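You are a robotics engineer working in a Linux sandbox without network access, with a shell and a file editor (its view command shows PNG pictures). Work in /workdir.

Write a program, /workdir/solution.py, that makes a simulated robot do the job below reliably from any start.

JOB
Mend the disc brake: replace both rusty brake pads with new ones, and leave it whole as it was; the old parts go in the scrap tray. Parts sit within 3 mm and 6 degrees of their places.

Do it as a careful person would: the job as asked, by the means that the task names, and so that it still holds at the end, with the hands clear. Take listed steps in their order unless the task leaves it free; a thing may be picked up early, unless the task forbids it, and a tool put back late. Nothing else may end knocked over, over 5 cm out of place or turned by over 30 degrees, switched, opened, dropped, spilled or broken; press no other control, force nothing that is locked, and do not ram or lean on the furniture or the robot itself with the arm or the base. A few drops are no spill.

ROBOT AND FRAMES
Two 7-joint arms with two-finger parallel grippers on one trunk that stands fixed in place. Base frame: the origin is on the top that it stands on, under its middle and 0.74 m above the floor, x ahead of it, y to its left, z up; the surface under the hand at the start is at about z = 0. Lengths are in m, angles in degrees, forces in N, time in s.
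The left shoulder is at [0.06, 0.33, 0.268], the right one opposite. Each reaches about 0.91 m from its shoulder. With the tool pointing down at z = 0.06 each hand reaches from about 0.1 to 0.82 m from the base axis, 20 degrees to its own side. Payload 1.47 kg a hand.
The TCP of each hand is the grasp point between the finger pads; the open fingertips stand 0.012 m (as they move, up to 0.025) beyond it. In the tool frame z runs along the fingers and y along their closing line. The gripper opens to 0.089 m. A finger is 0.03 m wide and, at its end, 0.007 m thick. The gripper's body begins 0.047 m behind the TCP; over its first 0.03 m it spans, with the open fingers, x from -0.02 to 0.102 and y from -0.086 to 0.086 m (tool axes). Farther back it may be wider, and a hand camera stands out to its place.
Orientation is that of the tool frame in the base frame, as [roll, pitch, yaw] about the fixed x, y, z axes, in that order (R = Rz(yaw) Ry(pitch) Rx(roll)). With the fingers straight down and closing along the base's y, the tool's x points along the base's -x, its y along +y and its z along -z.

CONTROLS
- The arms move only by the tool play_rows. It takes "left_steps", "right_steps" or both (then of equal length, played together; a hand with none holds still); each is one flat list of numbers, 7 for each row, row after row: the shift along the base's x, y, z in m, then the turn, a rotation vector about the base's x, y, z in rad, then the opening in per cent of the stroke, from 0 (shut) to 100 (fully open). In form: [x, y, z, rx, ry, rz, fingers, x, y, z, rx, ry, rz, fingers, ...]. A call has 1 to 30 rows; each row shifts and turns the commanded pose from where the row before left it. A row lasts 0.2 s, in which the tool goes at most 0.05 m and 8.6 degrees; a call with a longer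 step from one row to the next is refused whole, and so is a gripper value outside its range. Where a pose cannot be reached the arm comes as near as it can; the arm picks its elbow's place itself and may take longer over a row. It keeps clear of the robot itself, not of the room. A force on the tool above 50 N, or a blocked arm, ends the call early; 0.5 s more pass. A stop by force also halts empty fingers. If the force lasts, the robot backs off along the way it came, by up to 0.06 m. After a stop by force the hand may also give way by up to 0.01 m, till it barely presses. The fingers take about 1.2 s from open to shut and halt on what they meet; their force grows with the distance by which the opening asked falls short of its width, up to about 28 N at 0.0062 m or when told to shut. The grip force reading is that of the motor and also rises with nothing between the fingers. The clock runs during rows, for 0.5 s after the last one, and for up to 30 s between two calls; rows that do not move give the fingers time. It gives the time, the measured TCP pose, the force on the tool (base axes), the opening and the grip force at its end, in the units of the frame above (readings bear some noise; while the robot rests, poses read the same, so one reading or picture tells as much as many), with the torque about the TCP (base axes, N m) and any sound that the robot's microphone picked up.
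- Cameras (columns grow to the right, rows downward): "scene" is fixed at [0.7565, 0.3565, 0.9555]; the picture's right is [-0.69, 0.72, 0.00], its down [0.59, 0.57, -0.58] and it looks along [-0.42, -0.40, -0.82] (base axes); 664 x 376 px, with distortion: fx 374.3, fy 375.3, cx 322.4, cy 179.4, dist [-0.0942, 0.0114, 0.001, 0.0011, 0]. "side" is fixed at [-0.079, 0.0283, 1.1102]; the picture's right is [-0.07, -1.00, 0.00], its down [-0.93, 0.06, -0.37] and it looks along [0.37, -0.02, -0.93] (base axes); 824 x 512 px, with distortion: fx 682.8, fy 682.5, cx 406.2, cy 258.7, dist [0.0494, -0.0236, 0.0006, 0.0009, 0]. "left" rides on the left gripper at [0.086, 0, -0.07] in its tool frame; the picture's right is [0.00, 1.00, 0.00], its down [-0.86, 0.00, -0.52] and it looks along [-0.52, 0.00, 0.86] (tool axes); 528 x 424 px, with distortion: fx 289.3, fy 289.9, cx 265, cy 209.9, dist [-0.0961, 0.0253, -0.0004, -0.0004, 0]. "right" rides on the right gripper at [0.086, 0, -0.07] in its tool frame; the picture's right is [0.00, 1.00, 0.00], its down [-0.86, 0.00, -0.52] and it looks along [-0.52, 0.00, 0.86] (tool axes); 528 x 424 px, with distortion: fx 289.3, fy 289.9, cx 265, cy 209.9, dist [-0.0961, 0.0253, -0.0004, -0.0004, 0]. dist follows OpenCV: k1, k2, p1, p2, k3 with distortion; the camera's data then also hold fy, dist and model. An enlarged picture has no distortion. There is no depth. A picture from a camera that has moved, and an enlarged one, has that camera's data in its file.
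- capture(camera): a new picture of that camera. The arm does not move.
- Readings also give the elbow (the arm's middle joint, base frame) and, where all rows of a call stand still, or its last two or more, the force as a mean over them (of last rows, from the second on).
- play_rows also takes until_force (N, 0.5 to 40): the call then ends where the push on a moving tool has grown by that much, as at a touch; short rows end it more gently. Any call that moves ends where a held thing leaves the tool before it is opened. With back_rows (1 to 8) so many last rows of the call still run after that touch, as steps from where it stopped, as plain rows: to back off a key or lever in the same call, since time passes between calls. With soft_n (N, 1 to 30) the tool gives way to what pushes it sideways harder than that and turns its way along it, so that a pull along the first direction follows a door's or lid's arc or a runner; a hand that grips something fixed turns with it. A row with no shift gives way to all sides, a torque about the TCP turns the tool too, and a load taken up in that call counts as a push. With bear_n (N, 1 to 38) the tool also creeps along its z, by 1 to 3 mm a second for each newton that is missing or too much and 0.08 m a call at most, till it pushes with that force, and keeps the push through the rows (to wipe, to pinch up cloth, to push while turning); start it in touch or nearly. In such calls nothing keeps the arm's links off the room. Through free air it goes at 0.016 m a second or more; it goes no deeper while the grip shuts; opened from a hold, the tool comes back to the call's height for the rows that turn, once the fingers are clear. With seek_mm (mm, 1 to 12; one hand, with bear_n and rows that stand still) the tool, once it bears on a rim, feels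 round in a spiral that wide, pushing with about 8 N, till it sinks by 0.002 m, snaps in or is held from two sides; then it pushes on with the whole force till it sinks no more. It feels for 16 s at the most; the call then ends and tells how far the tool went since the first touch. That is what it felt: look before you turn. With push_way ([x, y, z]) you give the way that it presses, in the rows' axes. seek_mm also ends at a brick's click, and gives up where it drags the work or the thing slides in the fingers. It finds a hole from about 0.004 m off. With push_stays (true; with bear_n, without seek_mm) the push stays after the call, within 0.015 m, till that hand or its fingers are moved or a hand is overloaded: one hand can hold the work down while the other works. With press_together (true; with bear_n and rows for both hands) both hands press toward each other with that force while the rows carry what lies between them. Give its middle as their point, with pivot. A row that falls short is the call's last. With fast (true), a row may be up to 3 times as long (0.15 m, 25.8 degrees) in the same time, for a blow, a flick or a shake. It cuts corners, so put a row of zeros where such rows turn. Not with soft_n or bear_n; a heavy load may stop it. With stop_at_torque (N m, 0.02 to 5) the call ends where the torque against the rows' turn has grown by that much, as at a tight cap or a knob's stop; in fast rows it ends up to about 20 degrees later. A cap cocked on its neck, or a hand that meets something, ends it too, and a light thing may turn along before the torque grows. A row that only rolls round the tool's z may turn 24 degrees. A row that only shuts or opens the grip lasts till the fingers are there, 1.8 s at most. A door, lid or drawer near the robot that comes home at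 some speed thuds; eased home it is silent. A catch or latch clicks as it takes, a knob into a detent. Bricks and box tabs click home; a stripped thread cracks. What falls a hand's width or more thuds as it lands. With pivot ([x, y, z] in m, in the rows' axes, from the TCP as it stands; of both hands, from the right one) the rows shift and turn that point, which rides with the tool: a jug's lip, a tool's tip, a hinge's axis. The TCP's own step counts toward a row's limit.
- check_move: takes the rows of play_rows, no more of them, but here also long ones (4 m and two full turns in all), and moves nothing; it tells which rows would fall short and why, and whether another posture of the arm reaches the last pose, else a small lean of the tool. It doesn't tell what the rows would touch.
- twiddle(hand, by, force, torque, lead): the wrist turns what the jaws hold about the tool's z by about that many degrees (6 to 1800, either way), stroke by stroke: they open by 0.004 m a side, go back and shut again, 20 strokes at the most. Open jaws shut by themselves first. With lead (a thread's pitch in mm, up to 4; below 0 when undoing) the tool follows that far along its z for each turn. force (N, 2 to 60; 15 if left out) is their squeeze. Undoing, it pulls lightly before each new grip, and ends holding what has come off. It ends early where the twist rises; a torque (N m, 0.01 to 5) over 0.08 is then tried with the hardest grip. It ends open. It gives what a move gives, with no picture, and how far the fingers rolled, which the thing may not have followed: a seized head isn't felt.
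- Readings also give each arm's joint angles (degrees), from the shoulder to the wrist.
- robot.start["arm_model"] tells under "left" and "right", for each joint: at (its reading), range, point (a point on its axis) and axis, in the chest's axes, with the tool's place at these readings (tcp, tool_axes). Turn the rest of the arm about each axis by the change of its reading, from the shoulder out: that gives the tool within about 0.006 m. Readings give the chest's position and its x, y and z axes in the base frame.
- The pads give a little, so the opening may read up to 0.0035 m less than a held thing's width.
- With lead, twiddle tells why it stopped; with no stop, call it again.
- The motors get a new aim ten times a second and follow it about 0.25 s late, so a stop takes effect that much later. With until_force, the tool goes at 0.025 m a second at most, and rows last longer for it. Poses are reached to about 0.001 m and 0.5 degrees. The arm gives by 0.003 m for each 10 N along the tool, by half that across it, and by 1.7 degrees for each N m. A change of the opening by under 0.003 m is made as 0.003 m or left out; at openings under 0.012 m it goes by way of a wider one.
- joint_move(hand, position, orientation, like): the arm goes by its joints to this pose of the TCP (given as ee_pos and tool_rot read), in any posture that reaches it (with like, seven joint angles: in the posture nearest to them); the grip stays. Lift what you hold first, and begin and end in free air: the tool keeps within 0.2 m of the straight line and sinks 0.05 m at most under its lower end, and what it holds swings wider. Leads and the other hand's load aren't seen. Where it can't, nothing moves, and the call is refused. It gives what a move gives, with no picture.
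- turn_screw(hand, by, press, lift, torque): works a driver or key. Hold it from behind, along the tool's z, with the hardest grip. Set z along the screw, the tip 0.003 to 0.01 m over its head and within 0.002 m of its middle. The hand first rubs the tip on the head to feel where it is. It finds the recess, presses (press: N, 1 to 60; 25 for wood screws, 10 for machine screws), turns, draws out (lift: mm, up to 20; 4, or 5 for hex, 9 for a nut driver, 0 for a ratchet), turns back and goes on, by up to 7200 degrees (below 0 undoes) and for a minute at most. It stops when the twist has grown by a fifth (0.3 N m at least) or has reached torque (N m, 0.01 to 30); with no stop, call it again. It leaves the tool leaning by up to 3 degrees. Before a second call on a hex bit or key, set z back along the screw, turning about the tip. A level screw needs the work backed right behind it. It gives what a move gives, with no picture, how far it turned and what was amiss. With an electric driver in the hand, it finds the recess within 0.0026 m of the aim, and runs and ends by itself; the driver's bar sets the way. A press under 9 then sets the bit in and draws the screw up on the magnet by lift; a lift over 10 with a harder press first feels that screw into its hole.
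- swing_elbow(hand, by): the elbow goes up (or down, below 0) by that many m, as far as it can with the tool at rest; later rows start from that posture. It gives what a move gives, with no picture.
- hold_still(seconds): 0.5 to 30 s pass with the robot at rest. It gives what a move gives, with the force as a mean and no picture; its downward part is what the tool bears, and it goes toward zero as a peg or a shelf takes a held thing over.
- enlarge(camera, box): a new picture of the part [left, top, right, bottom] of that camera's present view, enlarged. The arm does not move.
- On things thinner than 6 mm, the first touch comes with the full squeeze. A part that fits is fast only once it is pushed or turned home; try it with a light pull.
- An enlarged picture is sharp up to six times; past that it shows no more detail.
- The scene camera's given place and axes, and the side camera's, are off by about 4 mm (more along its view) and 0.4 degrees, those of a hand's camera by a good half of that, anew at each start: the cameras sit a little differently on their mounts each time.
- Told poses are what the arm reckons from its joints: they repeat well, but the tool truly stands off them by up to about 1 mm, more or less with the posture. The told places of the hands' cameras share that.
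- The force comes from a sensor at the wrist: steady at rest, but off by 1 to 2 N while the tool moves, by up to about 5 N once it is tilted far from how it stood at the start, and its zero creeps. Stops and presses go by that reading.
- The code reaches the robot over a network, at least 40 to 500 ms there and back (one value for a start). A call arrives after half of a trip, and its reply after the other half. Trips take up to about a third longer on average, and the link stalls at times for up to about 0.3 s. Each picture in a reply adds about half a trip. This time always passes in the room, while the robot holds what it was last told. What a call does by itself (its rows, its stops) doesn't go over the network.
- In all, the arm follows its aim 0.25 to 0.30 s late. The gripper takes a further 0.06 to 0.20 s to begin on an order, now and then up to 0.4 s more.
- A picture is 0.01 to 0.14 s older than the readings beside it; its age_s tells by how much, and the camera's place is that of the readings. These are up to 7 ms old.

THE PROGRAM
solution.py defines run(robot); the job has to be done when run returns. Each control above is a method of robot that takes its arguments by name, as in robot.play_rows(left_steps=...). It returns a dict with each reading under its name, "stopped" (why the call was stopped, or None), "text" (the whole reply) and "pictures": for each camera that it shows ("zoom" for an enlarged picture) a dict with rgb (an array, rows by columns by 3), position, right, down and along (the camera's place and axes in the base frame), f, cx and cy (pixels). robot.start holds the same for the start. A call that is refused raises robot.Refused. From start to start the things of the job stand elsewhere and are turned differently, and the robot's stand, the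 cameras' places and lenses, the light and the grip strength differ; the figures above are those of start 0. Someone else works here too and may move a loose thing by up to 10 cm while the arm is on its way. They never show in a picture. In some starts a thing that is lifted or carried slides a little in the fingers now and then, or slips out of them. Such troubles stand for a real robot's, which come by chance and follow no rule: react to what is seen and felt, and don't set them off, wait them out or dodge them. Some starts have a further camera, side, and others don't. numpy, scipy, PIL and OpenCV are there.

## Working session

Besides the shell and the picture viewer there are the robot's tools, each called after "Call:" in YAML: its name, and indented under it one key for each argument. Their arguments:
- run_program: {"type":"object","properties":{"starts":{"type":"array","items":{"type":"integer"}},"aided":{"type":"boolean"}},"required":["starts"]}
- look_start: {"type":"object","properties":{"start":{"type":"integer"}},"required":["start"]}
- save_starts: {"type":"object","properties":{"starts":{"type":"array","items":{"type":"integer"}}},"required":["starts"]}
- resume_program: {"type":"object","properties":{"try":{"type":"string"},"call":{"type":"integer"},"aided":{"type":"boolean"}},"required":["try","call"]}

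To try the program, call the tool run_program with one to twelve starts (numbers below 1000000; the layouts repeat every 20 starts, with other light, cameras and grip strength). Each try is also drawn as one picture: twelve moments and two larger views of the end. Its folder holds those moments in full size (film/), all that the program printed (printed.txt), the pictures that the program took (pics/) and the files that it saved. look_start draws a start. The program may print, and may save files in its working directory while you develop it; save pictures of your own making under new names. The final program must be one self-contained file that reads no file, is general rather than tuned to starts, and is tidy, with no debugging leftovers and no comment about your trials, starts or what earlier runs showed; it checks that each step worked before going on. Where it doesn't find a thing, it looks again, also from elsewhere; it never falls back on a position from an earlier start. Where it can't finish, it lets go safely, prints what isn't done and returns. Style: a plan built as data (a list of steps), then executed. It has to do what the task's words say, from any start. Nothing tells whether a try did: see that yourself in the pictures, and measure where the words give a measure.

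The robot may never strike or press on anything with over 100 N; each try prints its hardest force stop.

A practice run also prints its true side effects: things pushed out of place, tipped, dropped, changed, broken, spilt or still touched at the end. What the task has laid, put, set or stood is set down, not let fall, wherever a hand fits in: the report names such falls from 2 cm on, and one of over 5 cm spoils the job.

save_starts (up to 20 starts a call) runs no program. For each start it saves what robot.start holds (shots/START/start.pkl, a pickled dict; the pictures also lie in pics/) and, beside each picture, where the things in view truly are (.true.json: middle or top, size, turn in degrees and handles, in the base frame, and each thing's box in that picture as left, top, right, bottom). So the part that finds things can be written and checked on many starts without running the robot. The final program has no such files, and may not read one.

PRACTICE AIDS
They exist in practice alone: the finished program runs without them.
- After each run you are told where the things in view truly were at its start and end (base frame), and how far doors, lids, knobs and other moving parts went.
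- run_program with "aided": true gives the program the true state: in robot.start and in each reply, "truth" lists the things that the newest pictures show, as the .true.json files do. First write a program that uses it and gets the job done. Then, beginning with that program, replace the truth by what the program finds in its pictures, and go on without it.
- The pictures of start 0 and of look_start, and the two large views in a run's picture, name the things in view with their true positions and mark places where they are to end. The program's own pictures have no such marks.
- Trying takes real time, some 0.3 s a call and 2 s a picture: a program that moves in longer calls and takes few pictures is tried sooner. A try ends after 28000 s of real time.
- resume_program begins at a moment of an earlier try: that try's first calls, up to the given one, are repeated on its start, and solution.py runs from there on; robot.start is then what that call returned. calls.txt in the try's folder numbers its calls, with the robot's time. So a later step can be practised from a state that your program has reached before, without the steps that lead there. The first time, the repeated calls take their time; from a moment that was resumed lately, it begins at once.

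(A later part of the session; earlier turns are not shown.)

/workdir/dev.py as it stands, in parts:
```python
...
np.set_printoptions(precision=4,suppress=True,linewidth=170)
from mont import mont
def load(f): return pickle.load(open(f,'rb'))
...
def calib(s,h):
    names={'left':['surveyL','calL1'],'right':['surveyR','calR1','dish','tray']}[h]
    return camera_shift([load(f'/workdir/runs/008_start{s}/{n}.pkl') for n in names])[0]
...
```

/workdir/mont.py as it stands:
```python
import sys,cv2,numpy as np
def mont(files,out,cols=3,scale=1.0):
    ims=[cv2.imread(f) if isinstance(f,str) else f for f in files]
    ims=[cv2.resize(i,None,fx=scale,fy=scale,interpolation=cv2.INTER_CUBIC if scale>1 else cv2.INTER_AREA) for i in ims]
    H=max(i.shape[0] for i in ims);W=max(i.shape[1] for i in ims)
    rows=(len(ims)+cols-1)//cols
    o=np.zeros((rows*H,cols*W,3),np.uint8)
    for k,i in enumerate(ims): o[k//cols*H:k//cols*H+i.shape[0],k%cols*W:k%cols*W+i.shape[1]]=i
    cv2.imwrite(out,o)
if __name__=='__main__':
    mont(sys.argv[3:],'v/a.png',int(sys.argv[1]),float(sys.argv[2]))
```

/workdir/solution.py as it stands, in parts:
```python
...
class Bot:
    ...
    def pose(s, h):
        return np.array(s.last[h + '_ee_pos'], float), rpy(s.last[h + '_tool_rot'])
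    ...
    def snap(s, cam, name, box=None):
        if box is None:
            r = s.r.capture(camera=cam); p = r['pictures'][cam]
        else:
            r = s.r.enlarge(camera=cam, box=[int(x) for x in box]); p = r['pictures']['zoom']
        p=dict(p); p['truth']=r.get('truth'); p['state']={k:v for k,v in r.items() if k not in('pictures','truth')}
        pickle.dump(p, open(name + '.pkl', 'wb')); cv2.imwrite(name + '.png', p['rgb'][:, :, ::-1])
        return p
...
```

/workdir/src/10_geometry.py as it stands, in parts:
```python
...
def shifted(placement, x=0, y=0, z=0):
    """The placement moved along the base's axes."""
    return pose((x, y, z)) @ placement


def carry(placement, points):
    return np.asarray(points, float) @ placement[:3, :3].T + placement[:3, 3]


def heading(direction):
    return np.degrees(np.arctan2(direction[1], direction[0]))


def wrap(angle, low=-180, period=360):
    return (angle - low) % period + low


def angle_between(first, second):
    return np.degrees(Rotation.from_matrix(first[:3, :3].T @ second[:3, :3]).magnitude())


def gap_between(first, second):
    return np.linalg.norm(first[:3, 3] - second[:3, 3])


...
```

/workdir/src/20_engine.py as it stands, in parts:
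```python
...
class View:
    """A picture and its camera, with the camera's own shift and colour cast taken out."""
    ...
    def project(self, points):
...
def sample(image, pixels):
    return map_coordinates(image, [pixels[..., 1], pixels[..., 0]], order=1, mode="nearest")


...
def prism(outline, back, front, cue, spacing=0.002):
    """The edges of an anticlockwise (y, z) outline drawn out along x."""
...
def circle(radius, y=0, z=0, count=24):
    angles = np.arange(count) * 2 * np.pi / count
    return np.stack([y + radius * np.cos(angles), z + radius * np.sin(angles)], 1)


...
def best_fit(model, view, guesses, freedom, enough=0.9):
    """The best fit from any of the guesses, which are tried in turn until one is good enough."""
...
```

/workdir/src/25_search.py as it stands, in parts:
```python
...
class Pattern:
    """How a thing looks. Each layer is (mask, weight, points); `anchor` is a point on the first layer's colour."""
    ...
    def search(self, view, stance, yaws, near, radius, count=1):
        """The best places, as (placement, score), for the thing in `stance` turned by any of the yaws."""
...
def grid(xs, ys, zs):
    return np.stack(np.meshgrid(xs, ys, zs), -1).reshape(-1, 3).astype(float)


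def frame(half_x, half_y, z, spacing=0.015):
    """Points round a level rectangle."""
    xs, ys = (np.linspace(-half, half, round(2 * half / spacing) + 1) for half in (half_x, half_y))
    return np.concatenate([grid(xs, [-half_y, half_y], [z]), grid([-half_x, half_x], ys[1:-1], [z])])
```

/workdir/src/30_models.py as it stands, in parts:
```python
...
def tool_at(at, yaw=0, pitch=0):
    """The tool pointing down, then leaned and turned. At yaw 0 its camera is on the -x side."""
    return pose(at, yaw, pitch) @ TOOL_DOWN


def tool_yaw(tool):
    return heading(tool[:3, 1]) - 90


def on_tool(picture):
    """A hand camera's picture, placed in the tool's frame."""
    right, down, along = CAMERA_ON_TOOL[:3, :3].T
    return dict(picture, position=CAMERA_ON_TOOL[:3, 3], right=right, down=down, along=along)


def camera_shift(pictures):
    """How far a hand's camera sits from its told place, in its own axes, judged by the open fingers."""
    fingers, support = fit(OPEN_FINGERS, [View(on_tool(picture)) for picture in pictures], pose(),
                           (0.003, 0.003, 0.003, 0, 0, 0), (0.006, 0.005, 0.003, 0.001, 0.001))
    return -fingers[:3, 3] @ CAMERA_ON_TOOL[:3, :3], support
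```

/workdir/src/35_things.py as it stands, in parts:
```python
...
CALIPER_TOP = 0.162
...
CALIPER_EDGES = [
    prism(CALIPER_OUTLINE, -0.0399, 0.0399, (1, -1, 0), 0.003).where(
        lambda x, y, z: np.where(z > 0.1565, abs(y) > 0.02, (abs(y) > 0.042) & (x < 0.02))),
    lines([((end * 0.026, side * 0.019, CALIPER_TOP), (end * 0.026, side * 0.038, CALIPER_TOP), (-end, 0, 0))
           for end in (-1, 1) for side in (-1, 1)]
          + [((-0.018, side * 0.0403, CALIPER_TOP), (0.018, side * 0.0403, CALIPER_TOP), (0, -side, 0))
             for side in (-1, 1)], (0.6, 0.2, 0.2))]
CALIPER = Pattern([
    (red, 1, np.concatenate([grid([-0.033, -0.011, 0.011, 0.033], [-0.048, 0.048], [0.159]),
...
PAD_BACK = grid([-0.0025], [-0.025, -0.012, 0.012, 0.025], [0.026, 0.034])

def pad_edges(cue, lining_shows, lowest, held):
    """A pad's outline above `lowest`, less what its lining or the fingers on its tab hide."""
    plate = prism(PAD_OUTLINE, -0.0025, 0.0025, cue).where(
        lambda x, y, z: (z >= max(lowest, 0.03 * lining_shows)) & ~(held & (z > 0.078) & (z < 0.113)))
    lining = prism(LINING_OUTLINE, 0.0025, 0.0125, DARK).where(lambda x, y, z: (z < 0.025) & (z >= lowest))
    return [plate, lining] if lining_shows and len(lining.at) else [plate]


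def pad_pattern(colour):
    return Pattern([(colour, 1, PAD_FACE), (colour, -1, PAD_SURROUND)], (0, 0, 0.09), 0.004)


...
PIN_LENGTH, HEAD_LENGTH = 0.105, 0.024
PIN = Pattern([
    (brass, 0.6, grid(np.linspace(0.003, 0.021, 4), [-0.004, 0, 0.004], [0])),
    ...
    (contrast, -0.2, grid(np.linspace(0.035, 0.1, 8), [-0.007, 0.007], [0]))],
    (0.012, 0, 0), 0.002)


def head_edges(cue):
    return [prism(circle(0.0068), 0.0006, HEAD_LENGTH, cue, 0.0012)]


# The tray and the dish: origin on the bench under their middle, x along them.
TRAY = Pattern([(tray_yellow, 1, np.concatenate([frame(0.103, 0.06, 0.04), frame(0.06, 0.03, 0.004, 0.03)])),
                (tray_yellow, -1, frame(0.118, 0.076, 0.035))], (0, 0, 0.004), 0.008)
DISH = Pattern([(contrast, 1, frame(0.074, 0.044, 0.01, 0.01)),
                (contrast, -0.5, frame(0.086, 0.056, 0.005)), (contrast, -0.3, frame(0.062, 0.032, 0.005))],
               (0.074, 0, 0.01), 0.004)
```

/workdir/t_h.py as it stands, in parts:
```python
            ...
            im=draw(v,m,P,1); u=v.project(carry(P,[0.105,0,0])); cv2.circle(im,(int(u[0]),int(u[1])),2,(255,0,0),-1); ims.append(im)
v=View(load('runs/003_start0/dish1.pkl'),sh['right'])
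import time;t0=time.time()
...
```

View /workdir/v/a.png

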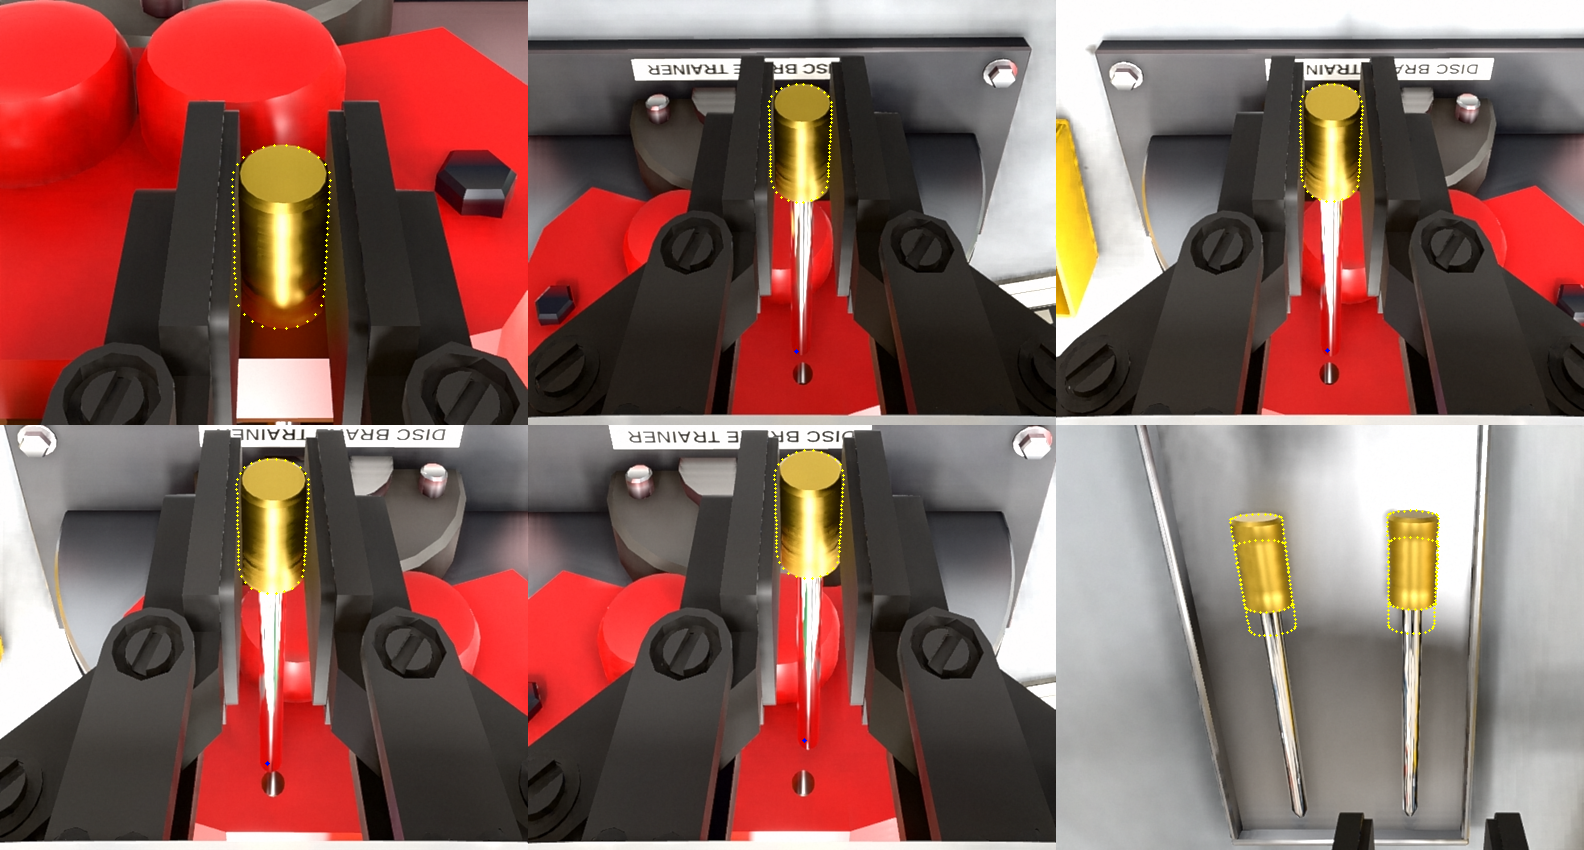

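```bash
cd /workdir && cat > src/00_head.py <<'EOF'
"""Replaces both pads of the disc brake: pins out, rusty pads to the scrap tray, new pads in, pins back."""

from dataclasses import dataclass
from itertools import chain, product
from typing import Callable

import cv2
import numpy as np
from numpy.linalg import inv
from scipy.ndimage import map_coordinates
from scipy.spatial.transform import Rotation


EOF
python3 - <<'EOF'
s=open('/workdir/src/35_things.py').read()
s=s.replace("def pad_edges(cue, lining_shows, lowest, held):","def pad_edges(cue, lining_shows=False, lowest=0, held=False):")
s=s.replace('''def head_edges(cue):
    return [prism(circle(0.0068), 0.0006, HEAD_LENGTH, cue, 0.0012)]


''','''HEAD_EDGES = [prism(circle(0.0068), 0.0006, HEAD_LENGTH, BRASS, 0.0012)]

''').replace("(0.012, 0, 0), 0.002)\n\n\nHEAD","(0.012, 0, 0), 0.002)\nHEAD")
s=s.replace("CALIPER = Pattern","CALIPER_LOOK = Pattern").replace("PIN = Pattern","PIN_LOOK = Pattern")
s=s.replace('''TRAY = Pattern([(tray_yellow, 1, np.concatenate([frame(0.103, 0.06, 0.04), frame(0.06, 0.03, 0.004, 0.03)])),
                (tray_yellow, -1, frame(0.118, 0.076, 0.035))], (0, 0, 0.004), 0.008)
DISH = Pattern([(contrast, 1, frame(0.074, 0.044, 0.01, 0.01)),
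                (contrast, -0.5, frame(0.086, 0.056, 0.005)), (contrast, -0.3, frame(0.062, 0.032, 0.005))],
               (0.074, 0, 0.01), 0.004)
''','''FLOOR = 0.004
TRAY_LOOK = Pattern([
    (tray_yellow, 1, np.concatenate([frame(0.103, 0.06, 0.04), frame(0.06, 0.03, FLOOR, 0.03)])),
    (tray_yellow, -1, frame(0.118, 0.076, 0.035))], (0, 0, FLOOR), 0.008)
DISH_LOOK = Pattern([
    (contrast, 1, frame(0.074, 0.044, 0.01, 0.01)),
    (contrast, -0.5, frame(0.086, 0.056, 0.005)),
    (contrast, -0.3, frame(0.062, 0.032, 0.005))], (0.074, 0, 0.01), 0.004)


@dataclass
class Thing:
    """Something to look for, and the tool's pose in its frame for a close look at it.

    A thing that looks alike when turned half round is reported with its x toward `facing`.
    """
    name: str
    pattern: Pattern
    stance: np.ndarray
    yaws: range
    facing: float
    enough: float
    vantage: np.ndarray
    zoom: float = 1

    def find(self, view, near, radius, slack=0.0):
        found = []
        for placement, score in self.pattern.search(view, self.stance, self.yaws, near, radius, 4):
            log("   find", self.name, par(placement), round(score, 2))  #DBG
            if self.facing is not None and abs(wrap(heading(placement[:3, 0]) - self.facing)) > 90:
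                placement = placement @ pose(yaw=180)
            if score > self.enough - slack and all(gap_between(placement, other) > 0.012 for other in found):
                found.append(placement)
        return found


BRAKE = Thing("the brake", CALIPER_LOOK, pose(), range(-42, 43, 6), 0, 0.55,
              tool_at((-0.015, 0, 0.28), pitch=-18), 1.5)
DISH = Thing("the pin dish", DISH_LOOK, pose(), range(0, 360, 5), -90, 0.55, tool_at((0.06, 0, 0.22), pitch=10))
TRAY = Thing("the scrap tray", TRAY_LOOK, pose(), range(0, 180, 6), -90, 0.6, tool_at((0.03, 0, 0.2), pitch=25))
RACKED_PAD = Thing("a new pad", pad_pattern(green), pose((0, 0, 0.01)), range(0, 180, 5), 180, 0.88,
                   tool_at((0, 0, 0.175), pitch=-20), 1.4)
LOOSE_PIN = Thing("a pin", PIN_LOOK, pose((0, 0, FLOOR + 0.0072), pitch=3), range(0, 360, 5), None, 0.72,
                  tool_at((0.095, 0, 0.11)), 1.5)


''')
open('/workdir/src/35_things.py','w').write(s)
EOF
cat > src/40_hands.py <<'EOF'
# ---------------------------------------------------------------- the hands

STROKE = 0.089
FINGERTIPS = 0.0245
CLEAR_HEIGHT = 0.27


class Trouble(Exception):
    """A step did not work out; it may be tried again."""


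@dataclass
class Load:
    """What a hand holds: where it sits in the tool's frame, how wide it is and how far it may hang down."""
    name: str
    placement: np.ndarray
    width: float
    hang: float


class Hand:
    """One arm with its gripper and its camera."""

    def __init__(self, robot, side):
        self.robot, self.side = robot, side
        self.outward = 1 if side == "left" else -1
        self.readings = robot.start
        self.yaw = wrap(tool_yaw(self.tool))
        self.opening = 100
        self.load = None
        self.shift, self.gain = np.zeros(3), np.ones(3)
        self.rest = tool_at((0.32, 0.32 * self.outward, 0.4), pitch=20)
        self.lookouts = [tool_at((x, y * self.outward, z), yaw * self.outward, pitch) for x, y, z, yaw, pitch in (
            (0.32, 0.22, 0.4, 0, 20), (0.36, 0.36, 0.36, 0, 20), (0.33, 0.04, 0.36, 0, 15),
            (0.36, 0.25, 0.36, 90, 20), (0.3, 0.2, 0.36, 0, 35), (0.46, 0.2, 0.38, 0, 10))]

    @property
    def tool(self):
        roll, pitch, yaw = self.readings[f"{self.side}_tool_rot"]
        return pose(self.readings[f"{self.side}_ee_pos"], yaw, pitch, roll)

    @property
    def width(self):
        return self.readings[f"{self.side}_gripper_width"]

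    @property
    def force(self):
        return np.array(self.readings[f"{self.side}_force"], float)

    @property
    def held(self):
        return self.tool @ self.load.placement

    def holding_at(self, placement):
        """The tool's pose that brings the load to a placement."""
        return placement @ inv(self.load.placement)

    def play(self, rows, **options):
        """Plays the rows and tells whether they all ran. Raises Trouble if the load got lost."""
        for first in range(0, len(rows), 30):
            steps = [float(value) for row in rows[first:first + 30] for value in (*row, self.opening)]
            self.readings = self.robot.play_rows(**{f"{self.side}_steps": steps}, **options)
            self.yaw += wrap(tool_yaw(self.tool) - self.yaw)
            stopped = self.readings["stopped"]
            if self.load and stopped:
                self.readings = self.robot.hold_still(seconds=0.5)
            if self.load and self.width < self.load.width - 0.005:
                name, self.load = self.load.name, None
                raise Trouble(f"{name} slipped out of the fingers")
            if stopped:
                return False
        return True

    def rows_to(self, target, stride, spin=None):
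        """Rows from the present pose straight to the target, turning about the vertical by `spin` degrees."""
        start = self.tool
        spin = wrap(tool_yaw(target) - tool_yaw(start)) if spin is None else spin
        lean = Rotation.from_matrix((inv(pose(yaw=spin) @ start) @ target)[:3, :3]).as_rotvec()
        count = 1 + int(max(gap_between(start, target) / stride, (abs(spin) + np.degrees(np.linalg.norm(lean))) / 8))
        turns = [Rotation.from_matrix((pose(yaw=spin * share) @ start)[:3, :3]) * Rotation.from_rotvec(lean * share)
                 for share in np.linspace(0, 1, count + 1)]
        shift = (target[:3, 3] - start[:3, 3]) / count
        return [(*shift, *(after * before.inv()).as_rotvec()) for before, after in zip(turns, turns[1:])]

    def move(self, target, stride=0.04, spin=None):
        """Goes to a pose along a way that should be free."""
        if not self.play(self.rows_to(target, stride, spin)):
            raise Trouble(f"the {self.side} arm was stopped: {self.readings['stopped']}")
        if gap_between(self.tool, target) > 0.015 or angle_between(self.tool, target) > 5:
            raise Trouble(f"the {self.side} arm fell short of its aim")

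    def settle(self, target):
        """Goes to a nearby pose and takes up what is left over."""
        for _ in range(3):
            self.move(target, 0.02)
            if gap_between(self.tool, target) < 0.0005 and angle_between(self.tool, target) < 0.3:
                return

    def feel(self, target, force, stride=0.005):
        """Goes slowly to a pose; False if a touch ended the move before."""
        return self.play(self.rows_to(target, stride), until_force=force)

    def travel(self, target):
        """Goes to a pose over everything on the bench, turning the way that the wrist allows."""
        spin = wrap(tool_yaw(target), -180 + 90 * self.outward) - self.yaw
        if gap_between(self.tool, target) < 0.03 and abs(spin) < 20:
            return self.move(target)
        height = CLEAR_HEIGHT + (self.load.hang if self.load else 0)
        if self.tool[2, 3] < height - 0.005:
            self.move(shifted(self.tool, z=height - self.tool[2, 3]))
        self.move(shifted(target, z=max(0, height - target[2, 3])), spin=spin)
        if target[2, 3] < height:
            self.move(target)

    def open(self, width=STROKE):
        self.load, self.opening = None, 100 * width / STROKE
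        self.play([np.zeros(6)])

    def pick(self, name, placement, grip, width, hang=0.0, play=0.012):
        """Lowers the fingers round a thing and grips it; `grip` is the tool's pose in the thing's frame."""
        target = placement @ grip
        self.open(width + play)
        self.settle(shifted(target, z=0.035))
        if not self.feel(target, 6) and gap_between(self.tool, target) > 0.002:
            raise Trouble(f"the fingers met something on their way to {name}")
        self.settle(target)
        self.open(0)
        if abs(self.width - width) > 0.003:
            self.open(min(STROKE, max(width, self.width) + play))
            raise Trouble(f"the fingers did not get hold of {name}")
        self.load = Load(name, inv(self.tool) @ placement, width, hang)

    def picture(self, point=None, zoom=1):
        if zoom == 1:
            return self.robot.capture(camera=self.side)["pictures"][self.side]
        lens = View(on_tool(self.robot.start["pictures"][self.side]))
        half = lens.size / zoom / 2
        middle = np.clip(lens.project(carry(inv(self.tool), point)), half, lens.size - half)
        box = [int(value) for value in (*(middle - half), *(middle + half))]
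        return self.robot.enlarge(camera=self.side, box=box)["pictures"]["zoom"]

    def look(self, point=None, zoom=1):
        return View(self.picture(point, zoom), self.shift, self.gain)

    def calibrate(self):
        """Learns the camera's shift from its own open fingers and its colour cast from the grey bench."""
        self.open()
        pictures = []
        for lookout in self.lookouts:
            self.travel(lookout)
            pictures.append(self.picture())
            self.shift, support = camera_shift(pictures[-2:])
            log("calibration", self.side, self.shift * 1e3, support)  #DBG
            if support > 0.8:
                grey = np.median(pictures[0]["rgb"][:250].reshape(-1, 3), 0)
                self.gain = grey.mean() / grey
                return
        raise Trouble(f"the {self.side} camera does not show its own fingers clearly")

    def sightings(self, thing):
        """Likely places of a thing, from one lookout after another."""
        for lookout in self.lookouts:
            self.travel(lookout)
            yield from thing.find(self.look(), (0.36, lookout[1, 3]), 0.36, slack=0.18)[:2]

    def locate(self, thing, last_seen=None, rank=None):
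        """Brings the hand to its close look at a thing; returns the thing's placement and that view."""
        for place in chain([] if last_seen is None else [last_seen], self.sightings(thing)):
            for _ in range(3):
                self.travel(pose(place[:3, 3], heading(place[:3, 0])) @ thing.vantage)
                view = self.look(carry(place, thing.pattern.anchor) if thing is not BRAKE else carry(place, (-0.02, 0, 0.15)), thing.zoom)
                found = thing.find(view, place[:3, 3], 0.15)
                if not found:
                    break
                before, place = place, max(found, key=rank) if rank else found[0]
                if gap_between(before, place) < 0.02 and angle_between(before, place) < 15:
                    return place, view
        raise Trouble(f"{thing.name} was not found")


EOF
cat > src/50_steps.py <<'EOF'
# ---------------------------------------------------------------- the job

PIN_SEATS = {"right": pose((-0.0645, -0.028, 0.150)), "left": pose((-0.0645, 0.028, 0.150))}
PAD_SEATS = {"near": pose((-0.0228, 0, 0.096)), "far": pose((0.0228, 0, 0.096), yaw=180)}
PIN_GRIP = tool_at((0.005, 0, 0.018))
HEAD_WIDTH, TAB_WIDTH = 0.014, 0.028
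GRIP_DEPTH = 0.013


def tab_grip(pitch, turned=False):
    """The tool on a pad's tab; its camera faces the pad's back, or the lining if `turned`."""
    return tool_at((0, 0, 0.0935), 180 * turned, pitch) @ pose((0, 0, -GRIP_DEPTH))


def shows_lining(pad, eye):
    return carry(inv(pad), eye)[0] > 0


def share(view, colour, points):
    """How much of a colour the view has at the points."""
    return sample(colour(view), view.project(points)).mean()


class Job:
    """The hands, what they have seen, and the steps that they can do."""

    def __init__(self, robot):
        self.left, self.right = Hand(robot, "left"), Hand(robot, "right")
        self.seen = {}
        self.laid_pins = []
        self.scrapped = 0

    # -- looking

    def locate(self, hand, thing, rank=None):
        place, view = hand.locate(thing, self.seen.get(thing.name), rank)
        self.seen[thing.name] = place
        return place, view

    def look_round(self, hand):
        hand.calibrate()
        view = hand.look()
        for thing in (BRAKE, DISH, TRAY) if hand is self.right else (RACKED_PAD,):
            found = thing.find(view, (0.36, 0.2 * hand.outward), 0.36, slack=0.18)
            if found:
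                self.seen[thing.name] = found[0]

    def measure_brake(self, hand):
        """Fits the caliper in this hand's own close view, so that the arm's errors cancel out."""
        rough, view = self.locate(hand, BRAKE)
        brake, support = best_fit(CALIPER_EDGES, view, [rough @ pose(yaw=yaw) for yaw in (0, 3, -3, 6, -6)],
                                  (0.005, 0.005, 0.003, 0.2, 0.2, 3))
        log("brake", hand.side, par(brake), support)  #DBG
        if support < 0.6:
            raise Trouble("the caliper is not seen clearly")
        self.seen[BRAKE.name] = self.seen[hand.side] = brake
        return brake, view

    @staticmethod
    def pin_in_hole(view, seat):
        """How far the pin stands out beyond its seat; None if there is no pin."""
        outs = np.arange(-0.002, 0.07, 0.002)
        shares = [share(view, brass, carry(seat, grid(np.linspace(0.002, 0.022, 6) - out, [-0.003, 0.003], [0.002])))
                  for out in outs]
        if max(shares) < 0.6:
            return None
        rough = outs[np.array(shares) > 0.97 * max(shares)].mean()
        pin, support = best_fit(HEAD_EDGES, view, [seat @ pose((-rough + x, 0, 0)) for x in (0, 0.004, -0.004)],
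                                (0.003, 0.0007, 0.0003, 0, 0, 0), 0.7)
        log("pin in hole", rough, par(inv(seat) @ pin), support)  #DBG
        return -(inv(seat) @ pin)[0, 3]

    @staticmethod
    def measure_pin(hand):
        """Finds where the pin sits in the fingers."""
        view = hand.look(carry(hand.held, (0.04, 0, 0)), 2.2)
        guesses = [hand.held @ pose((0, 0, z), pitch=pitch) for pitch, z in product((0, 6, -6), (0, -0.004))]
        pin, support = best_fit(HEAD_EDGES, view, guesses, (0.003, 0.0003, 0.003, 0, 2, 0.3), 0.4)
        log("pin in hand", par(inv(hand.held) @ pin), par(pin), support)  #DBG
        if support > 0.25:
            hand.load.placement = inv(hand.tool) @ pin

    @staticmethod
    def measure_pad(hand, cue):
        """Finds where the pad sits in the fingers; it may have slid along them or swung about the grip."""
        view = hand.look(carry(hand.held, (0, 0, 0.05)), 1.3)
        grip = hand.tool @ pose((0, 0, GRIP_DEPTH))
        guesses = [pose((0, 0, -slide)) @ grip @ pose(pitch=swing) @ inv(grip) @ hand.held
                   for swing, slide in product((0, -7, 7, -15, 15, -25, -35, -45, -55), (0, 0.007, 0.014, -0.007))]
        model = pad_edges(cue, shows_lining(hand.held, view.origin), held=True)
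        pad, support = best_fit(model, view, guesses, (0.005, 0.002, 0.005, 1, 5, 2), 0.8)
        log("pad in hand", par(inv(hand.held) @ pad), par(pad), support)  #DBG
        if support < 0.45:
            raise Trouble("the pad in the fingers is not seen clearly")
        hand.load.placement = inv(hand.tool) @ pad

    # -- pins

    def pull_pin(self, hand, side):
        brake, view = self.measure_brake(hand)
        seat = brake @ PIN_SEATS[side]
        out = self.pin_in_hole(view, seat)
        if out is None:
            return self.fetch_pin(hand, side)
        hand.move(shifted(seat @ pose((-out, 0, 0)) @ PIN_GRIP, z=0.09))
        hand.pick("a pin", seat @ pose((-out, 0, 0)), PIN_GRIP, HEAD_WIDTH)
        for distance, stride in ((0.05, 0.004), (0.1, 0.01)):
            if distance > out:
                hand.play(hand.rows_to(hand.holding_at(seat @ pose((-distance, 0, 0))), stride))
        self.measure_pin(hand)
        if carry(inv(seat) @ hand.held, (PIN_LENGTH, 0, 0))[0] > HEAD_LENGTH - 0.005:
            hand.open(HEAD_WIDTH + 0.012)
            raise Trouble("the pin is not clear of the caliper")

    def lay_pin(self, hand, side):
        dish, _ = self.locate(hand, DISH)
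        lanes = [dish @ pose((-0.047, y, 0)) @ LOOSE_PIN.stance for y in (-0.0175, 0.0175)]
        lane = max(lanes, key=lambda lane: min((gap_between(lane, pin) for pin in self.laid_pins), default=0))
        hand.move(hand.holding_at(shifted(lane, z=0.04)))
        self.measure_pin(hand)
        hand.settle(hand.holding_at(shifted(lane, z=0.02)))
        hand.feel(hand.holding_at(shifted(lane, z=-0.004)), 3, 0.003)
        log("laid at", par(inv(lane) @ hand.held))  #DBG
        hand.open(HEAD_WIDTH + 0.008)
        hand.move(shifted(hand.tool, z=0.03), 0.01)
        self.seen[LOOSE_PIN.name] = lane
        pin, _ = self.locate(hand, LOOSE_PIN, lambda pin: -gap_between(pin, lane))
        self.laid_pins.append(pin)

    def fetch_pin(self, hand, side):
        if self.laid_pins:
            self.seen[LOOSE_PIN.name] = self.laid_pins.pop()
        last = self.seen.get(LOOSE_PIN.name, pose())
        rough, view = self.locate(hand, LOOSE_PIN, lambda pin: -gap_between(pin, last))
        pin, support = fit(HEAD_EDGES, [view], rough, (0.003, 0.003, 0.0003, 0, 0, 1), (0.003, 0.002, 0.001))
        log("loose pin", par(pin), support)  #DBG
        hand.move(shifted(pin @ PIN_GRIP, z=0.06))
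        hand.pick("a pin", pin, PIN_GRIP, HEAD_WIDTH, play=0.009)
        hand.move(shifted(hand.tool, z=0.04), 0.01)

    def push_pin(self, hand, side):
        seat = self.seen[hand.side] @ PIN_SEATS[side]

        def standing_out(distance, y=0.0, z=0.0):
            return hand.holding_at(seat @ pose((-distance, y, z)))

        def out():
            return -(inv(seat) @ hand.held)[0, 3]

        at_face = PIN_LENGTH - HEAD_LENGTH
        for y, z in ((0, 0), (0, 0.002), (0, -0.002), (0.002, 0), (-0.002, 0), (0, 0.004), (0, -0.004)):
            if out() < at_face + 0.03 and gap_between(hand.held, seat) < 0.12 and abs((inv(seat) @ hand.held)[2, 3]) < 0.01:
                hand.move(standing_out(at_face + 0.036))
            else:
                hand.travel(standing_out(at_face + 0.036))
            self.measure_pin(hand)
            hand.settle(standing_out(at_face + 0.006, y, z))
            hand.feel(standing_out(at_face - 0.009, y, z), 4, 0.003)
            log("entered", y, z, out(), hand.force)  #DBG
            if out() < at_face - 0.005:
                break
        else:
            raise Trouble("the pin does not find its hole")
        hand.feel(standing_out(0.045), 12)
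        for _ in range(6):
            hand.play(hand.rows_to(standing_out(-0.0005), 0.004))
            log("pushed", out(), hand.force)  #DBG
            if out() < 0.0005 or np.linalg.norm(hand.force) > 38:
                break
        hand.play([(*(hand.force * 0.0002), 0, 0, 0)])
        hand.open(HEAD_WIDTH + 0.012)
        hand.move(shifted(hand.tool, z=0.04), 0.02)
        brake, view = self.measure_brake(hand)
        left_out = self.pin_in_hole(view, brake @ PIN_SEATS[side])
        if left_out is None or left_out > 0.002:
            raise Trouble("the pin is not home")

    # -- pads

    def pull_pad(self, hand, place):
        brake, view = self.measure_brake(hand)
        pad = brake @ PAD_SEATS[place]
        grip = tab_grip(-35, shows_lining(pad, view.origin))
        hand.move(shifted(pad @ grip, z=0.09))
        hand.pick("a rusty pad", pad, grip, TAB_WIDTH, hang=0.08, play=0.016)
        hand.move(shifted(pad @ grip, z=0.04), 0.006)
        hand.move(shifted(pad @ grip, z=0.09), 0.012)

    def lay_pad(self, hand, place):
        tray, _ = self.locate(hand, TRAY)
        self.measure_pad(hand, RUST_ON_YELLOW)
        yaw = heading(tray[:3, 0])
        foot = pose(tray[:3, 3], yaw + np.clip(-90 - yaw, -10, 10)) @ pose((-0.06, 0, FLOOR + 0.008 + 0.015 * self.scrapped))
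        reach = carry(pose(pitch=25) @ TOOL_DOWN, (0, 0, GRIP_DEPTH) - hand.load.placement[:3, 3])
        first_tilt, radius = np.degrees(np.arctan2(reach[0], reach[2])), np.linalg.norm(reach)

        def leaning(tilt):
            grip = carry(pose(pitch=tilt), (0, 0, radius))
            return foot @ tool_at(grip, pitch=25) @ pose((0, 0, -GRIP_DEPTH))

        hand.move(shifted(leaning(first_tilt), z=0.05))
        for tilt in np.linspace(first_tilt, 83, 2 + int(abs(83 - first_tilt) / 15)):
            if not hand.feel(leaning(tilt), 14):
                break
        log("laid", first_tilt, radius, par(hand.tool), hand.force)  #DBG
        hand.open(TAB_WIDTH + 0.012)
        self.scrapped += 1
        hand.move(shifted(hand.tool, z=0.05), 0.02)
        self.locate(hand, TRAY)

    def fetch_pad(self, hand, place):
        self.measure_brake(hand)
        rough, view = self.locate(hand, RACKED_PAD, lambda pad: pad[0, 3])
        lining = share(view, green, carry(rough, PAD_BACK)) < 0.5
        pad, support = fit(pad_edges(GREEN, lowest=0.045), [view], rough, (0.003, 0.003, 0.002, 0.5, 1, 2),
                           (0.004, 0.002, 0.001))
        log("racked pad", lining, par(pad), support)  #DBG
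        pad = pad @ pose(yaw=180 * lining)
        hand.pick("a new pad", pad, tab_grip(-20, lining), TAB_WIDTH, hang=0.08, play=0.016)
        hand.move(shifted(hand.tool, z=0.04), 0.006)

    def seat_pad(self, hand, place):
        seat = self.seen[hand.side] @ PAD_SEATS[place]
        top = CALIPER_TOP - seat[2, 3]

        def raised(height, inward=0.0):
            return hand.holding_at(seat @ pose((inward, 0, height)))

        hand.travel(raised(top + 0.03))
        for inward in (0, -0.001, 0.001):
            self.measure_pad(hand, GREEN)
            hand.settle(raised(top + 0.005, 0.002))
            if hand.feel(raised(top - 0.01, 0.002), 6):
                hand.settle(raised(top - 0.01, inward))
                hand.feel(raised(-0.004, inward), 8)
            log("pad down", par(inv(seat) @ hand.held), hand.force)  #DBG
            if (inv(seat) @ hand.held)[2, 3] < 0.003:
                break
            hand.move(raised(top + 0.03), 0.01)
        else:
            raise Trouble("the pad does not go down into its slot")
        hand.open(TAB_WIDTH + 0.016)
        hand.move(shifted(hand.tool, z=0.05), 0.02)
        brake, view = self.measure_brake(hand)
        pad, support = fit(pad_edges(GREEN, lowest=0.07), [view], brake @ PAD_SEATS[place], (0.002, 0.001, 0.005, 1, 1, 1))
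        log("pad seated", par(inv(brake @ PAD_SEATS[place]) @ pad), support)  #DBG

    def stand_back(self, hand):
        hand.travel(hand.rest)


EOF
cat > src/60_plan.py <<'EOF'
# ---------------------------------------------------------------- the plan

@dataclass
class Step:
    """One item of the plan. A step that moves a part has `take`, which is skipped while the hand holds it."""
    what: str
    hand: str
    do: Callable
    take: Callable = None
    places: tuple = ()


PLAN = [
    Step("look round on the left", "left", Job.look_round),
    Step("clear the left hand", "left", Job.stand_back),
    Step("look round on the right", "right", Job.look_round),
    Step("put the right pin in the dish", "right", Job.lay_pin, Job.pull_pin, ("right",)),
    Step("put the left pin in the dish", "right", Job.lay_pin, Job.pull_pin, ("left",)),
    Step("scrap the near rusty pad", "right", Job.lay_pad, Job.pull_pad, ("near",)),
    Step("scrap the far rusty pad", "right", Job.lay_pad, Job.pull_pad, ("far",)),
    Step("clear the right hand", "right", Job.stand_back),
    Step("fit the near new pad", "left", Job.seat_pad, Job.fetch_pad, ("near",)),
    Step("fit the far new pad", "left", Job.seat_pad, Job.fetch_pad, ("far",)),
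    Step("clear the left hand", "left", Job.stand_back),
    Step("put the left pin back", "right", Job.push_pin, Job.fetch_pin, ("left",)),
    Step("put the right pin back", "right", Job.push_pin, Job.fetch_pin, ("right",)),
    Step("clear the right hand", "right", Job.stand_back),
]
ATTEMPTS = 1


def carry_out(job, step):
    hand = getattr(job, step.hand)
    for _ in range(ATTEMPTS):
        try:
            log("==", step.what)  #DBG
            if step.take and not hand.load:
                step.take(job, hand, *step.places)
            step.do(job, hand, *step.places)
            return True
        except (Trouble, job.left.robot.Refused) as trouble:
            print(f"{step.what}: {trouble}")
    return False


def run(robot):
    robot = Spy(robot)  #DBG
    job = Job(robot)
    for index, step in enumerate(PLAN):
        if not carry_out(job, step):
            print("Not done:", "; ".join(later.what for later in PLAN[index:]))
            return
    print("Done.")
EOF
cat > dbg.py <<'EOF'


import pickle as _pickle
np.set_printoptions(precision=4, suppress=True, linewidth=200)
def par(P):
    return np.r_[P[:3,3]*1000,Rotation.from_matrix(P[:3,:3]).as_euler('xyz',degrees=True)].round(1)
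_state={'n':0,'t':0}
def log(*a): print(f"[{_state['n']} {_state['t']:.0f}s]",*a,flush=True)
class Spy:
    def __init__(s,r): s._r=r; s.start=r.start; s.Refused=r.Refused; s.last=r.start
    def __getattr__(s,name):
        f=getattr(s._r,name)
        def g(**kw):
            r=f(**kw); _state['n']+=1
            if 'clock' in r: s.last=r; _state['t']=r['clock']
            if r.get('stopped'): log('   STOP',r['stopped'][:110],[(r[h+'_ee_pos'],r[h+'_force'],r[h+'_gripper_width']) for h in('left','right') if h+'_steps' in kw])
            if name in('capture','enlarge'):
                p=dict(list(r['pictures'].values())[0]); p['truth']=r.get('truth'); p['cam']=kw['camera']
                p['state']={k:v for k,v in s.last.items() if k not in('pictures','truth','text')}
                _pickle.dump(p,open('p%03d.pkl'%_state['n'],'wb'))
            return r
        return g
EOF
cat > build.py <<'EOF'
import glob,sys,re
s=''.join(open(f).read() for f in sorted(glob.glob('/workdir/src/*.py')))
if 'final' in sys.argv:
    s=''.join(l for l in s.splitlines(True) if '#DBG' not in l)
else:
    s+=open('/workdir/dbg.py').read()
    for a in sys.argv[1:]:
        s+='\n'+open(a).read()
open('/workdir/solution.py','w').write(s)
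compile(s,'solution.py','exec'); print(len(s.splitlines()),'lines')
EOF
sed -i 's/^from mont import mont/from mont import mont\ndef log(*a):\n    if VERB: print(*a)\nVERB=False/' dev.py
python3 build.py && python3 -c "import solution"
```

```text
985 lines
```

Call:
run_program:
  starts: [0]
  aided: true

```text
start 0: the program ran to its end; ended at 35 s after 25 calls; force stops 0; side effects: none; picture: runs/009_start0/film.png
truly, at the start (base frame, m): new brake pad middle [0.278, 0.202, 0.067], turned -108.0 degrees; new brake pad middle [0.341, 0.181, 0.067], turned 72.0 degrees; retaining pin middle [0.378, -0.047, 0.15], turned -90.0 degrees; retaining pin middle [0.378, -0.103, 0.15], turned -90.0 degrees; rusty brake pad middle [0.372, -0.075, 0.153], turned -90.0 degrees; rusty brake pad middle [0.408, -0.075, 0.153], turned 90.0 degrees; scrap tray inside top [0.436, -0.372, 0.004], turned -95.0 degrees; pin dish middle [0.27, -0.34, 0.006], turned -90.0 degrees; scrap tray middle [0.436, -0.372, 0.023], turned -95.0 degrees; leaflet middle [0.61, 0.217, 0.133], turned -74.0 degrees
truly, at the end (base frame, m): new brake pad middle [0.278, 0.202, 0.067], turned -108.0 degrees; new brake pad middle [0.341, 0.181, 0.067], turned 72.0 degrees; retaining pin middle [0.378, -0.047, 0.15], turned -90.0 degrees; retaining pin middle [0.21, -0.202, 0.006], turned -97.0 degrees; rusty brake pad middle [0.372, -0.075, 0.153], turned -90.0 degrees; rusty brake pad middle [0.408, -0.075, 0.153], turned 90.0 degrees; scrap tray inside top [0.436, -0.372, 0.004], turned -95.0 degrees; pin dish middle [0.27, -0.34, 0.006], turned -90.0 degrees; scrap tray middle [0.436, -0.372, 0.023], turned -95.0 degrees; pad holder middle [0.303, 0.193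, 0.014], turned -108.0 degrees; leaflet middle [0.61, 0.217, 0.133], turned -74.0 degrees
[0 0s] == look round on the left
[3 2s] calibration left [ 0.0833  2.9066 -2.6879] 0.9259259259259259
[4 2s]    find a new pad [345.  179.   10.    0.    0.  161.9] 0.83
[4 2s]    find a new pad [336.  163.   10.    0.    0.  121.5] 0.62
[4 2s]    find a new pad [268.  185.5  10.    0.    0.  147.8] 0.56
[4 2s]    find a new pad [280.  221.5  10.    0.    0.  174.6] 0.55
[4 2s] == clear the left hand
[5 4s] == look round on the right
[8 6s] calibration right [-2.199  -0.9099 -0.6415] 0.9444444444444444
[9 6s]    find the brake [387.3 -78.4   0.    0.    0.    4.5] 0.77
[9 6s]    find the brake [391.9 -78.8   0.    0.    0.   -4.9] 0.76
[9 6s]    find the brake [381.6 -76.4   0.    0.    0.   17.6] 0.59
[9 6s]    find the brake [397.7 -76.5   0.    0.    0.  -16.1] 0.58
[9 6s]    find the pin dish [ 270.  -339.     0.     0.     0.    89.6] 0.72
[9 6s]    find the pin dish [ 271.5 -338.5    0.     0.     0.   -88.9] 0.7
[9 6s]    find the pin dish [460.  -24.5   0.    0.    0.  -90.4] 0.5
[9 6s]    find the pin dish [459.5 -24.5   0.    0.    0.   90. ] 0.5
[9 6s]    find the scrap tray [ 433. -373.    0.    0.    0.   84.] 0.73
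[9 6s]    find the scrap tray [ 433. -373.    0.    0.    0.   84.] 0.73
[9 6s]    find the scrap tray [ 433. -373.    0.    0.    0.   84.] 0.73
[9 6s]    find the scrap tray [ 433. -373.    0.    0.    0.   84.] 0.73
[9 6s] == put the right pin in the dish
[11 15s]    find the brake [388.4 -78.3   0.    0.    0.    3. ] 0.79
[11 15s]    find the brake [389.4 -78.    0.    0.    0.    0.4] 0.79
[11 15s]    find the brake [388.3 -78.6   0.    0.    0.   -5.2] 0.77
[11 15s]    find the brake [395.  -80.1  -0.    0.    0.  -24.4] 0.59
[11 15s] brake right [390.6 -76.   -0.3  -0.3  -0.   -0. ] 0.9801980198019802
[11 15s] pin in hole 0.0 [ 0.5  0.1 -0.  -0.   0.  -0. ] 1.0
[22 31s] pin in hand [-3.9 -0.4  4.4 -0.   6.4 -0.1] [ 222.  -104.   153.9   -0.4    6.4   -0.2] 0.421875
[24 34s]    STOP stopped in row 6 (right hand): the held thing left the tool; the commanded pose is now the measured one [([0.2472, -0.2275, 0.2696], [0.0, -0.2, 0.0], 0.0)]
put the right pin in the dish: a pin slipped out of the fingers
Not done: put the right pin in the dish; put the left pin in the dish; scrap the near rusty pad; scrap the far rusty pad; clear the right hand; fit the near new pad; fit the far new pad; clear the left hand; put the left pin back; put the right pin back; clear the right hand
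```

```bash
cd /workdir && ls runs/009_start0 runs/009_start0/pics; cat runs/009_start0/calls.txt | tail -15; python3 -c "
from dev import *
p=load('runs/009_start0/p022.pkl'); print([t for t in p['truth'] if 'pin' in t['name']]); print(p['state'])
cv2.imwrite('v/a.png',cv2.resize(p['rgb'][:,:,::-1],None,fx=1.5,fy=1.5,interpolation=cv2.INTER_CUBIC))"
```

```text
runs/009_start0:
calls.txt
film
film.png
p003.pkl
p004.pkl
p008.pkl
p009.pkl
p011.pkl
p022.pkl
pics
printed.txt
solution.py

runs/009_start0/pics:
000_left.json
000_left.png
000_right.json
000_right.png
000_scene.json
000_scene.png
000_side.json
000_side.png
003_left.json
003_left.png
004_left.json
004_left.png
009_right.json
009_right.png
010_right.json
010_right.png
013_zoom.json
013_zoom.png
026_zoom.json
026_zoom.png
11 15.0 s enlarge
12 16.6 s play_rows
13 18.4 s play_rows
14 19.6 s play_rows
15 20.4 s play_rows
16 21.4 s play_rows
17 23.6 s play_rows
18 24.4 s play_rows
19 25.8 s play_rows
20 29.0 s play_rows
21 30.6 s play_rows
22 30.7 s enlarge
23 32.0 s play_rows
24 33.6 s play_rows
25 34.7 s hold_still
[{'name': 'retaining pin', 'centre': [0.378, -0.047, 0.15], 'size': [0.014, 0.014, 0.105], 'yaw': -90.0, 'tilt': 90, 'foot_top_z': [0.143, 0.157]}, {'name': 'retaining pin', 'centre': [0.278, -0.103, 0.15], 'size': [0.014, 0.014, 0.105], 'yaw': -90.0, 'tilt': 90, 'foot_top_z': [0.142, 0.157]}, {'name': 'pin dish', 'centre': [0.27, -0.34, 0.006], 'size': [0.15, 0.09, 0.012], 'yaw': -90.0, 'tilt': 0, 'foot_top_z': [0.0, 0.012]}]
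{'stopped': None, 'clock': 30.6, 'left_ee_pos': [0.3206, 0.3197, 0.4001], 'left_tool_rot': [179.8, -20.2, 180.0], 'left_force': [0.1, -0.3, -0.1], 'left_ft_torque': [0.04, 0.02, -0.02], 'left_gripper_width': 0.0887, 'left_finger_force': 0.1, 'left_joint angles': [31.5, -24.5, -21.6, 108.6, -4.9, 114.2, -168.0], 'left_elbow': [0.004, 0.387, 0.555], 'right_ee_pos': [0.2311, -0.1036, 0.1672], 'right_tool_rot': [-179.8, -0.2, 180.0], 'right_force': [-0.3, 0.1, -0.4], 'right_ft_torque': [-0.02, -0.03, 0.0], 'right_gripper_width': 0.0141, 'right_finger_force': 27.8, 'right_joint angles': [72.1, -35.3, -18.8, 157.3, -12.7, 57.5, -116.5], 'right_elbow': [0.037, -0.4579, 0.5361], "right joints allow a turn about the tool's z of": [360.0, -110.0], 'chest position': [-0.0002, -0.0001, 0.268], 'chest axes': [[1.0, 0.0, 0.0], [0.0, 1.0, 0.0], [0.0, 0.0, 1.0]]}
```

View /workdir/v/a.png

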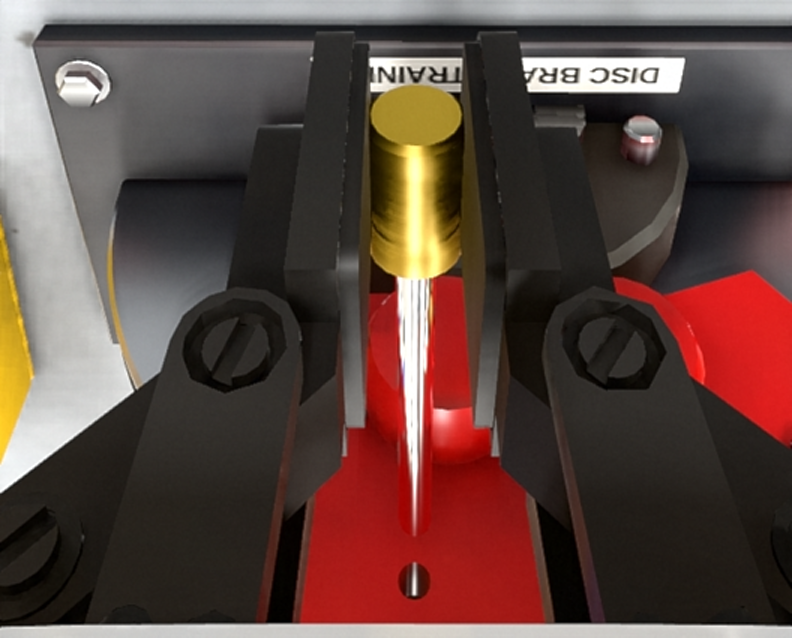

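```bash
cd /workdir && cat > t_h2.py <<'EOF'
from dev import *
sh=calib(0,'right')
v=View(load('runs/003_start0/dish1.pkl'),sh)
# ortho view of the pin lying in the dish, plane through its axis
P=pose((0.25311,-0.29926,0.0114),-90.6,3)
def orth(view,P,xr,yr,res):
    xs=np.arange(xr[0],xr[1],res); ys=np.arange(yr[0],yr[1],res)
    X,Y=np.meshgrid(xs,ys); px=view.project(carry(P,np.stack([X,Y,0*X],-1))).astype(np.float32)
    im=cv2.remap(np.clip(view.rgb[:,:,::-1]*255,0,255).astype(np.uint8),px[...,0],px[...,1],cv2.INTER_CUBIC)
    for x in np.arange(-0.01,0.12,0.005):
        u=int(round((x-xr[0])/res)); cv2.line(im,(u,0),(u,10),(255,0,0)); cv2.putText(im,'%d'%round(x*1000),(u-8,22),0,0.4,(255,0,0))
    for y in np.arange(-0.01,0.011,0.002):
        w=int(round((y-yr[0])/res)); cv2.line(im,(0,w),(20,w),(255,0,0)); cv2.putText(im,'%d'%round(y*1000),(22,w+3),0,0.35,(255,0,0))
    return im
a=orth(v,P,(-0.008,0.112),(-0.012,0.012),0.00008)
p=load('runs/003_start0/grip1.pkl'); b=cv2.resize(p['rgb'][120:345,200:370,::-1],None,fx=3,fy=3,interpolation=cv2.INTER_CUBIC)
p=load('runs/003_start0/sidepin.pkl'); c=cv2.resize(p['rgb'][60:260,300:528,::-1],None,fx=3,fy=3,interpolation=cv2.INTER_CUBIC)
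o=np.zeros((1000,1500,3),np.uint8); o[:a.shape[0],:a.shape[1]]=a; o[310:310+b.shape[0],:b.shape[1]]=b; o[310:310+c.shape[0],600:600+c.shape[1]]=c
cv2.imwrite('v/a.png',o)
s=load('shots/0/start.pkl'); print(s['arm_model']['left'])
EOF
python3 t_h2.py
```

```text
{'at': [40.47, -10.98, -3.27, 92.31, -0.71, 98.66, -142.86], 'range': [[-175.0, 175.0], [-116.0, 118.0], [-175.0, 175.0], [-3.0, 181.0], [-175.0, 175.0], [-95.0, 178.0], [-175.0, 175.0]], 'point': [[0.06, 0.33, 0.0], [0.06, 0.33, 0.0], [0.0175, 0.3662, 0.2877], [0.0586, 0.3351, 0.2977], [0.3197, 0.1383, 0.4258], [0.3197, 0.1383, 0.4258], [0.3803, 0.0925, 0.3288]], 'axis': [[0.0, 0.0, -1.0], [0.6491, 0.7607, 0.0], [0.1449, -0.1236, -0.9817], [0.6054, 0.7958, -0.0109], [-0.7878, 0.5973, -0.1504], [0.604, 0.797, 0.0014], [-0.0007, -0.0012, 1.0]], 'slides': [False, False, False, False, False, False, False], 'tcp': [0.3804, 0.0927, 0.179], 'tool_axes': [[-1.0, 0.0003, -0.0007], [0.0003, 1.0, 0.0012], [0.0007, 0.0012, -1.0]]}
```

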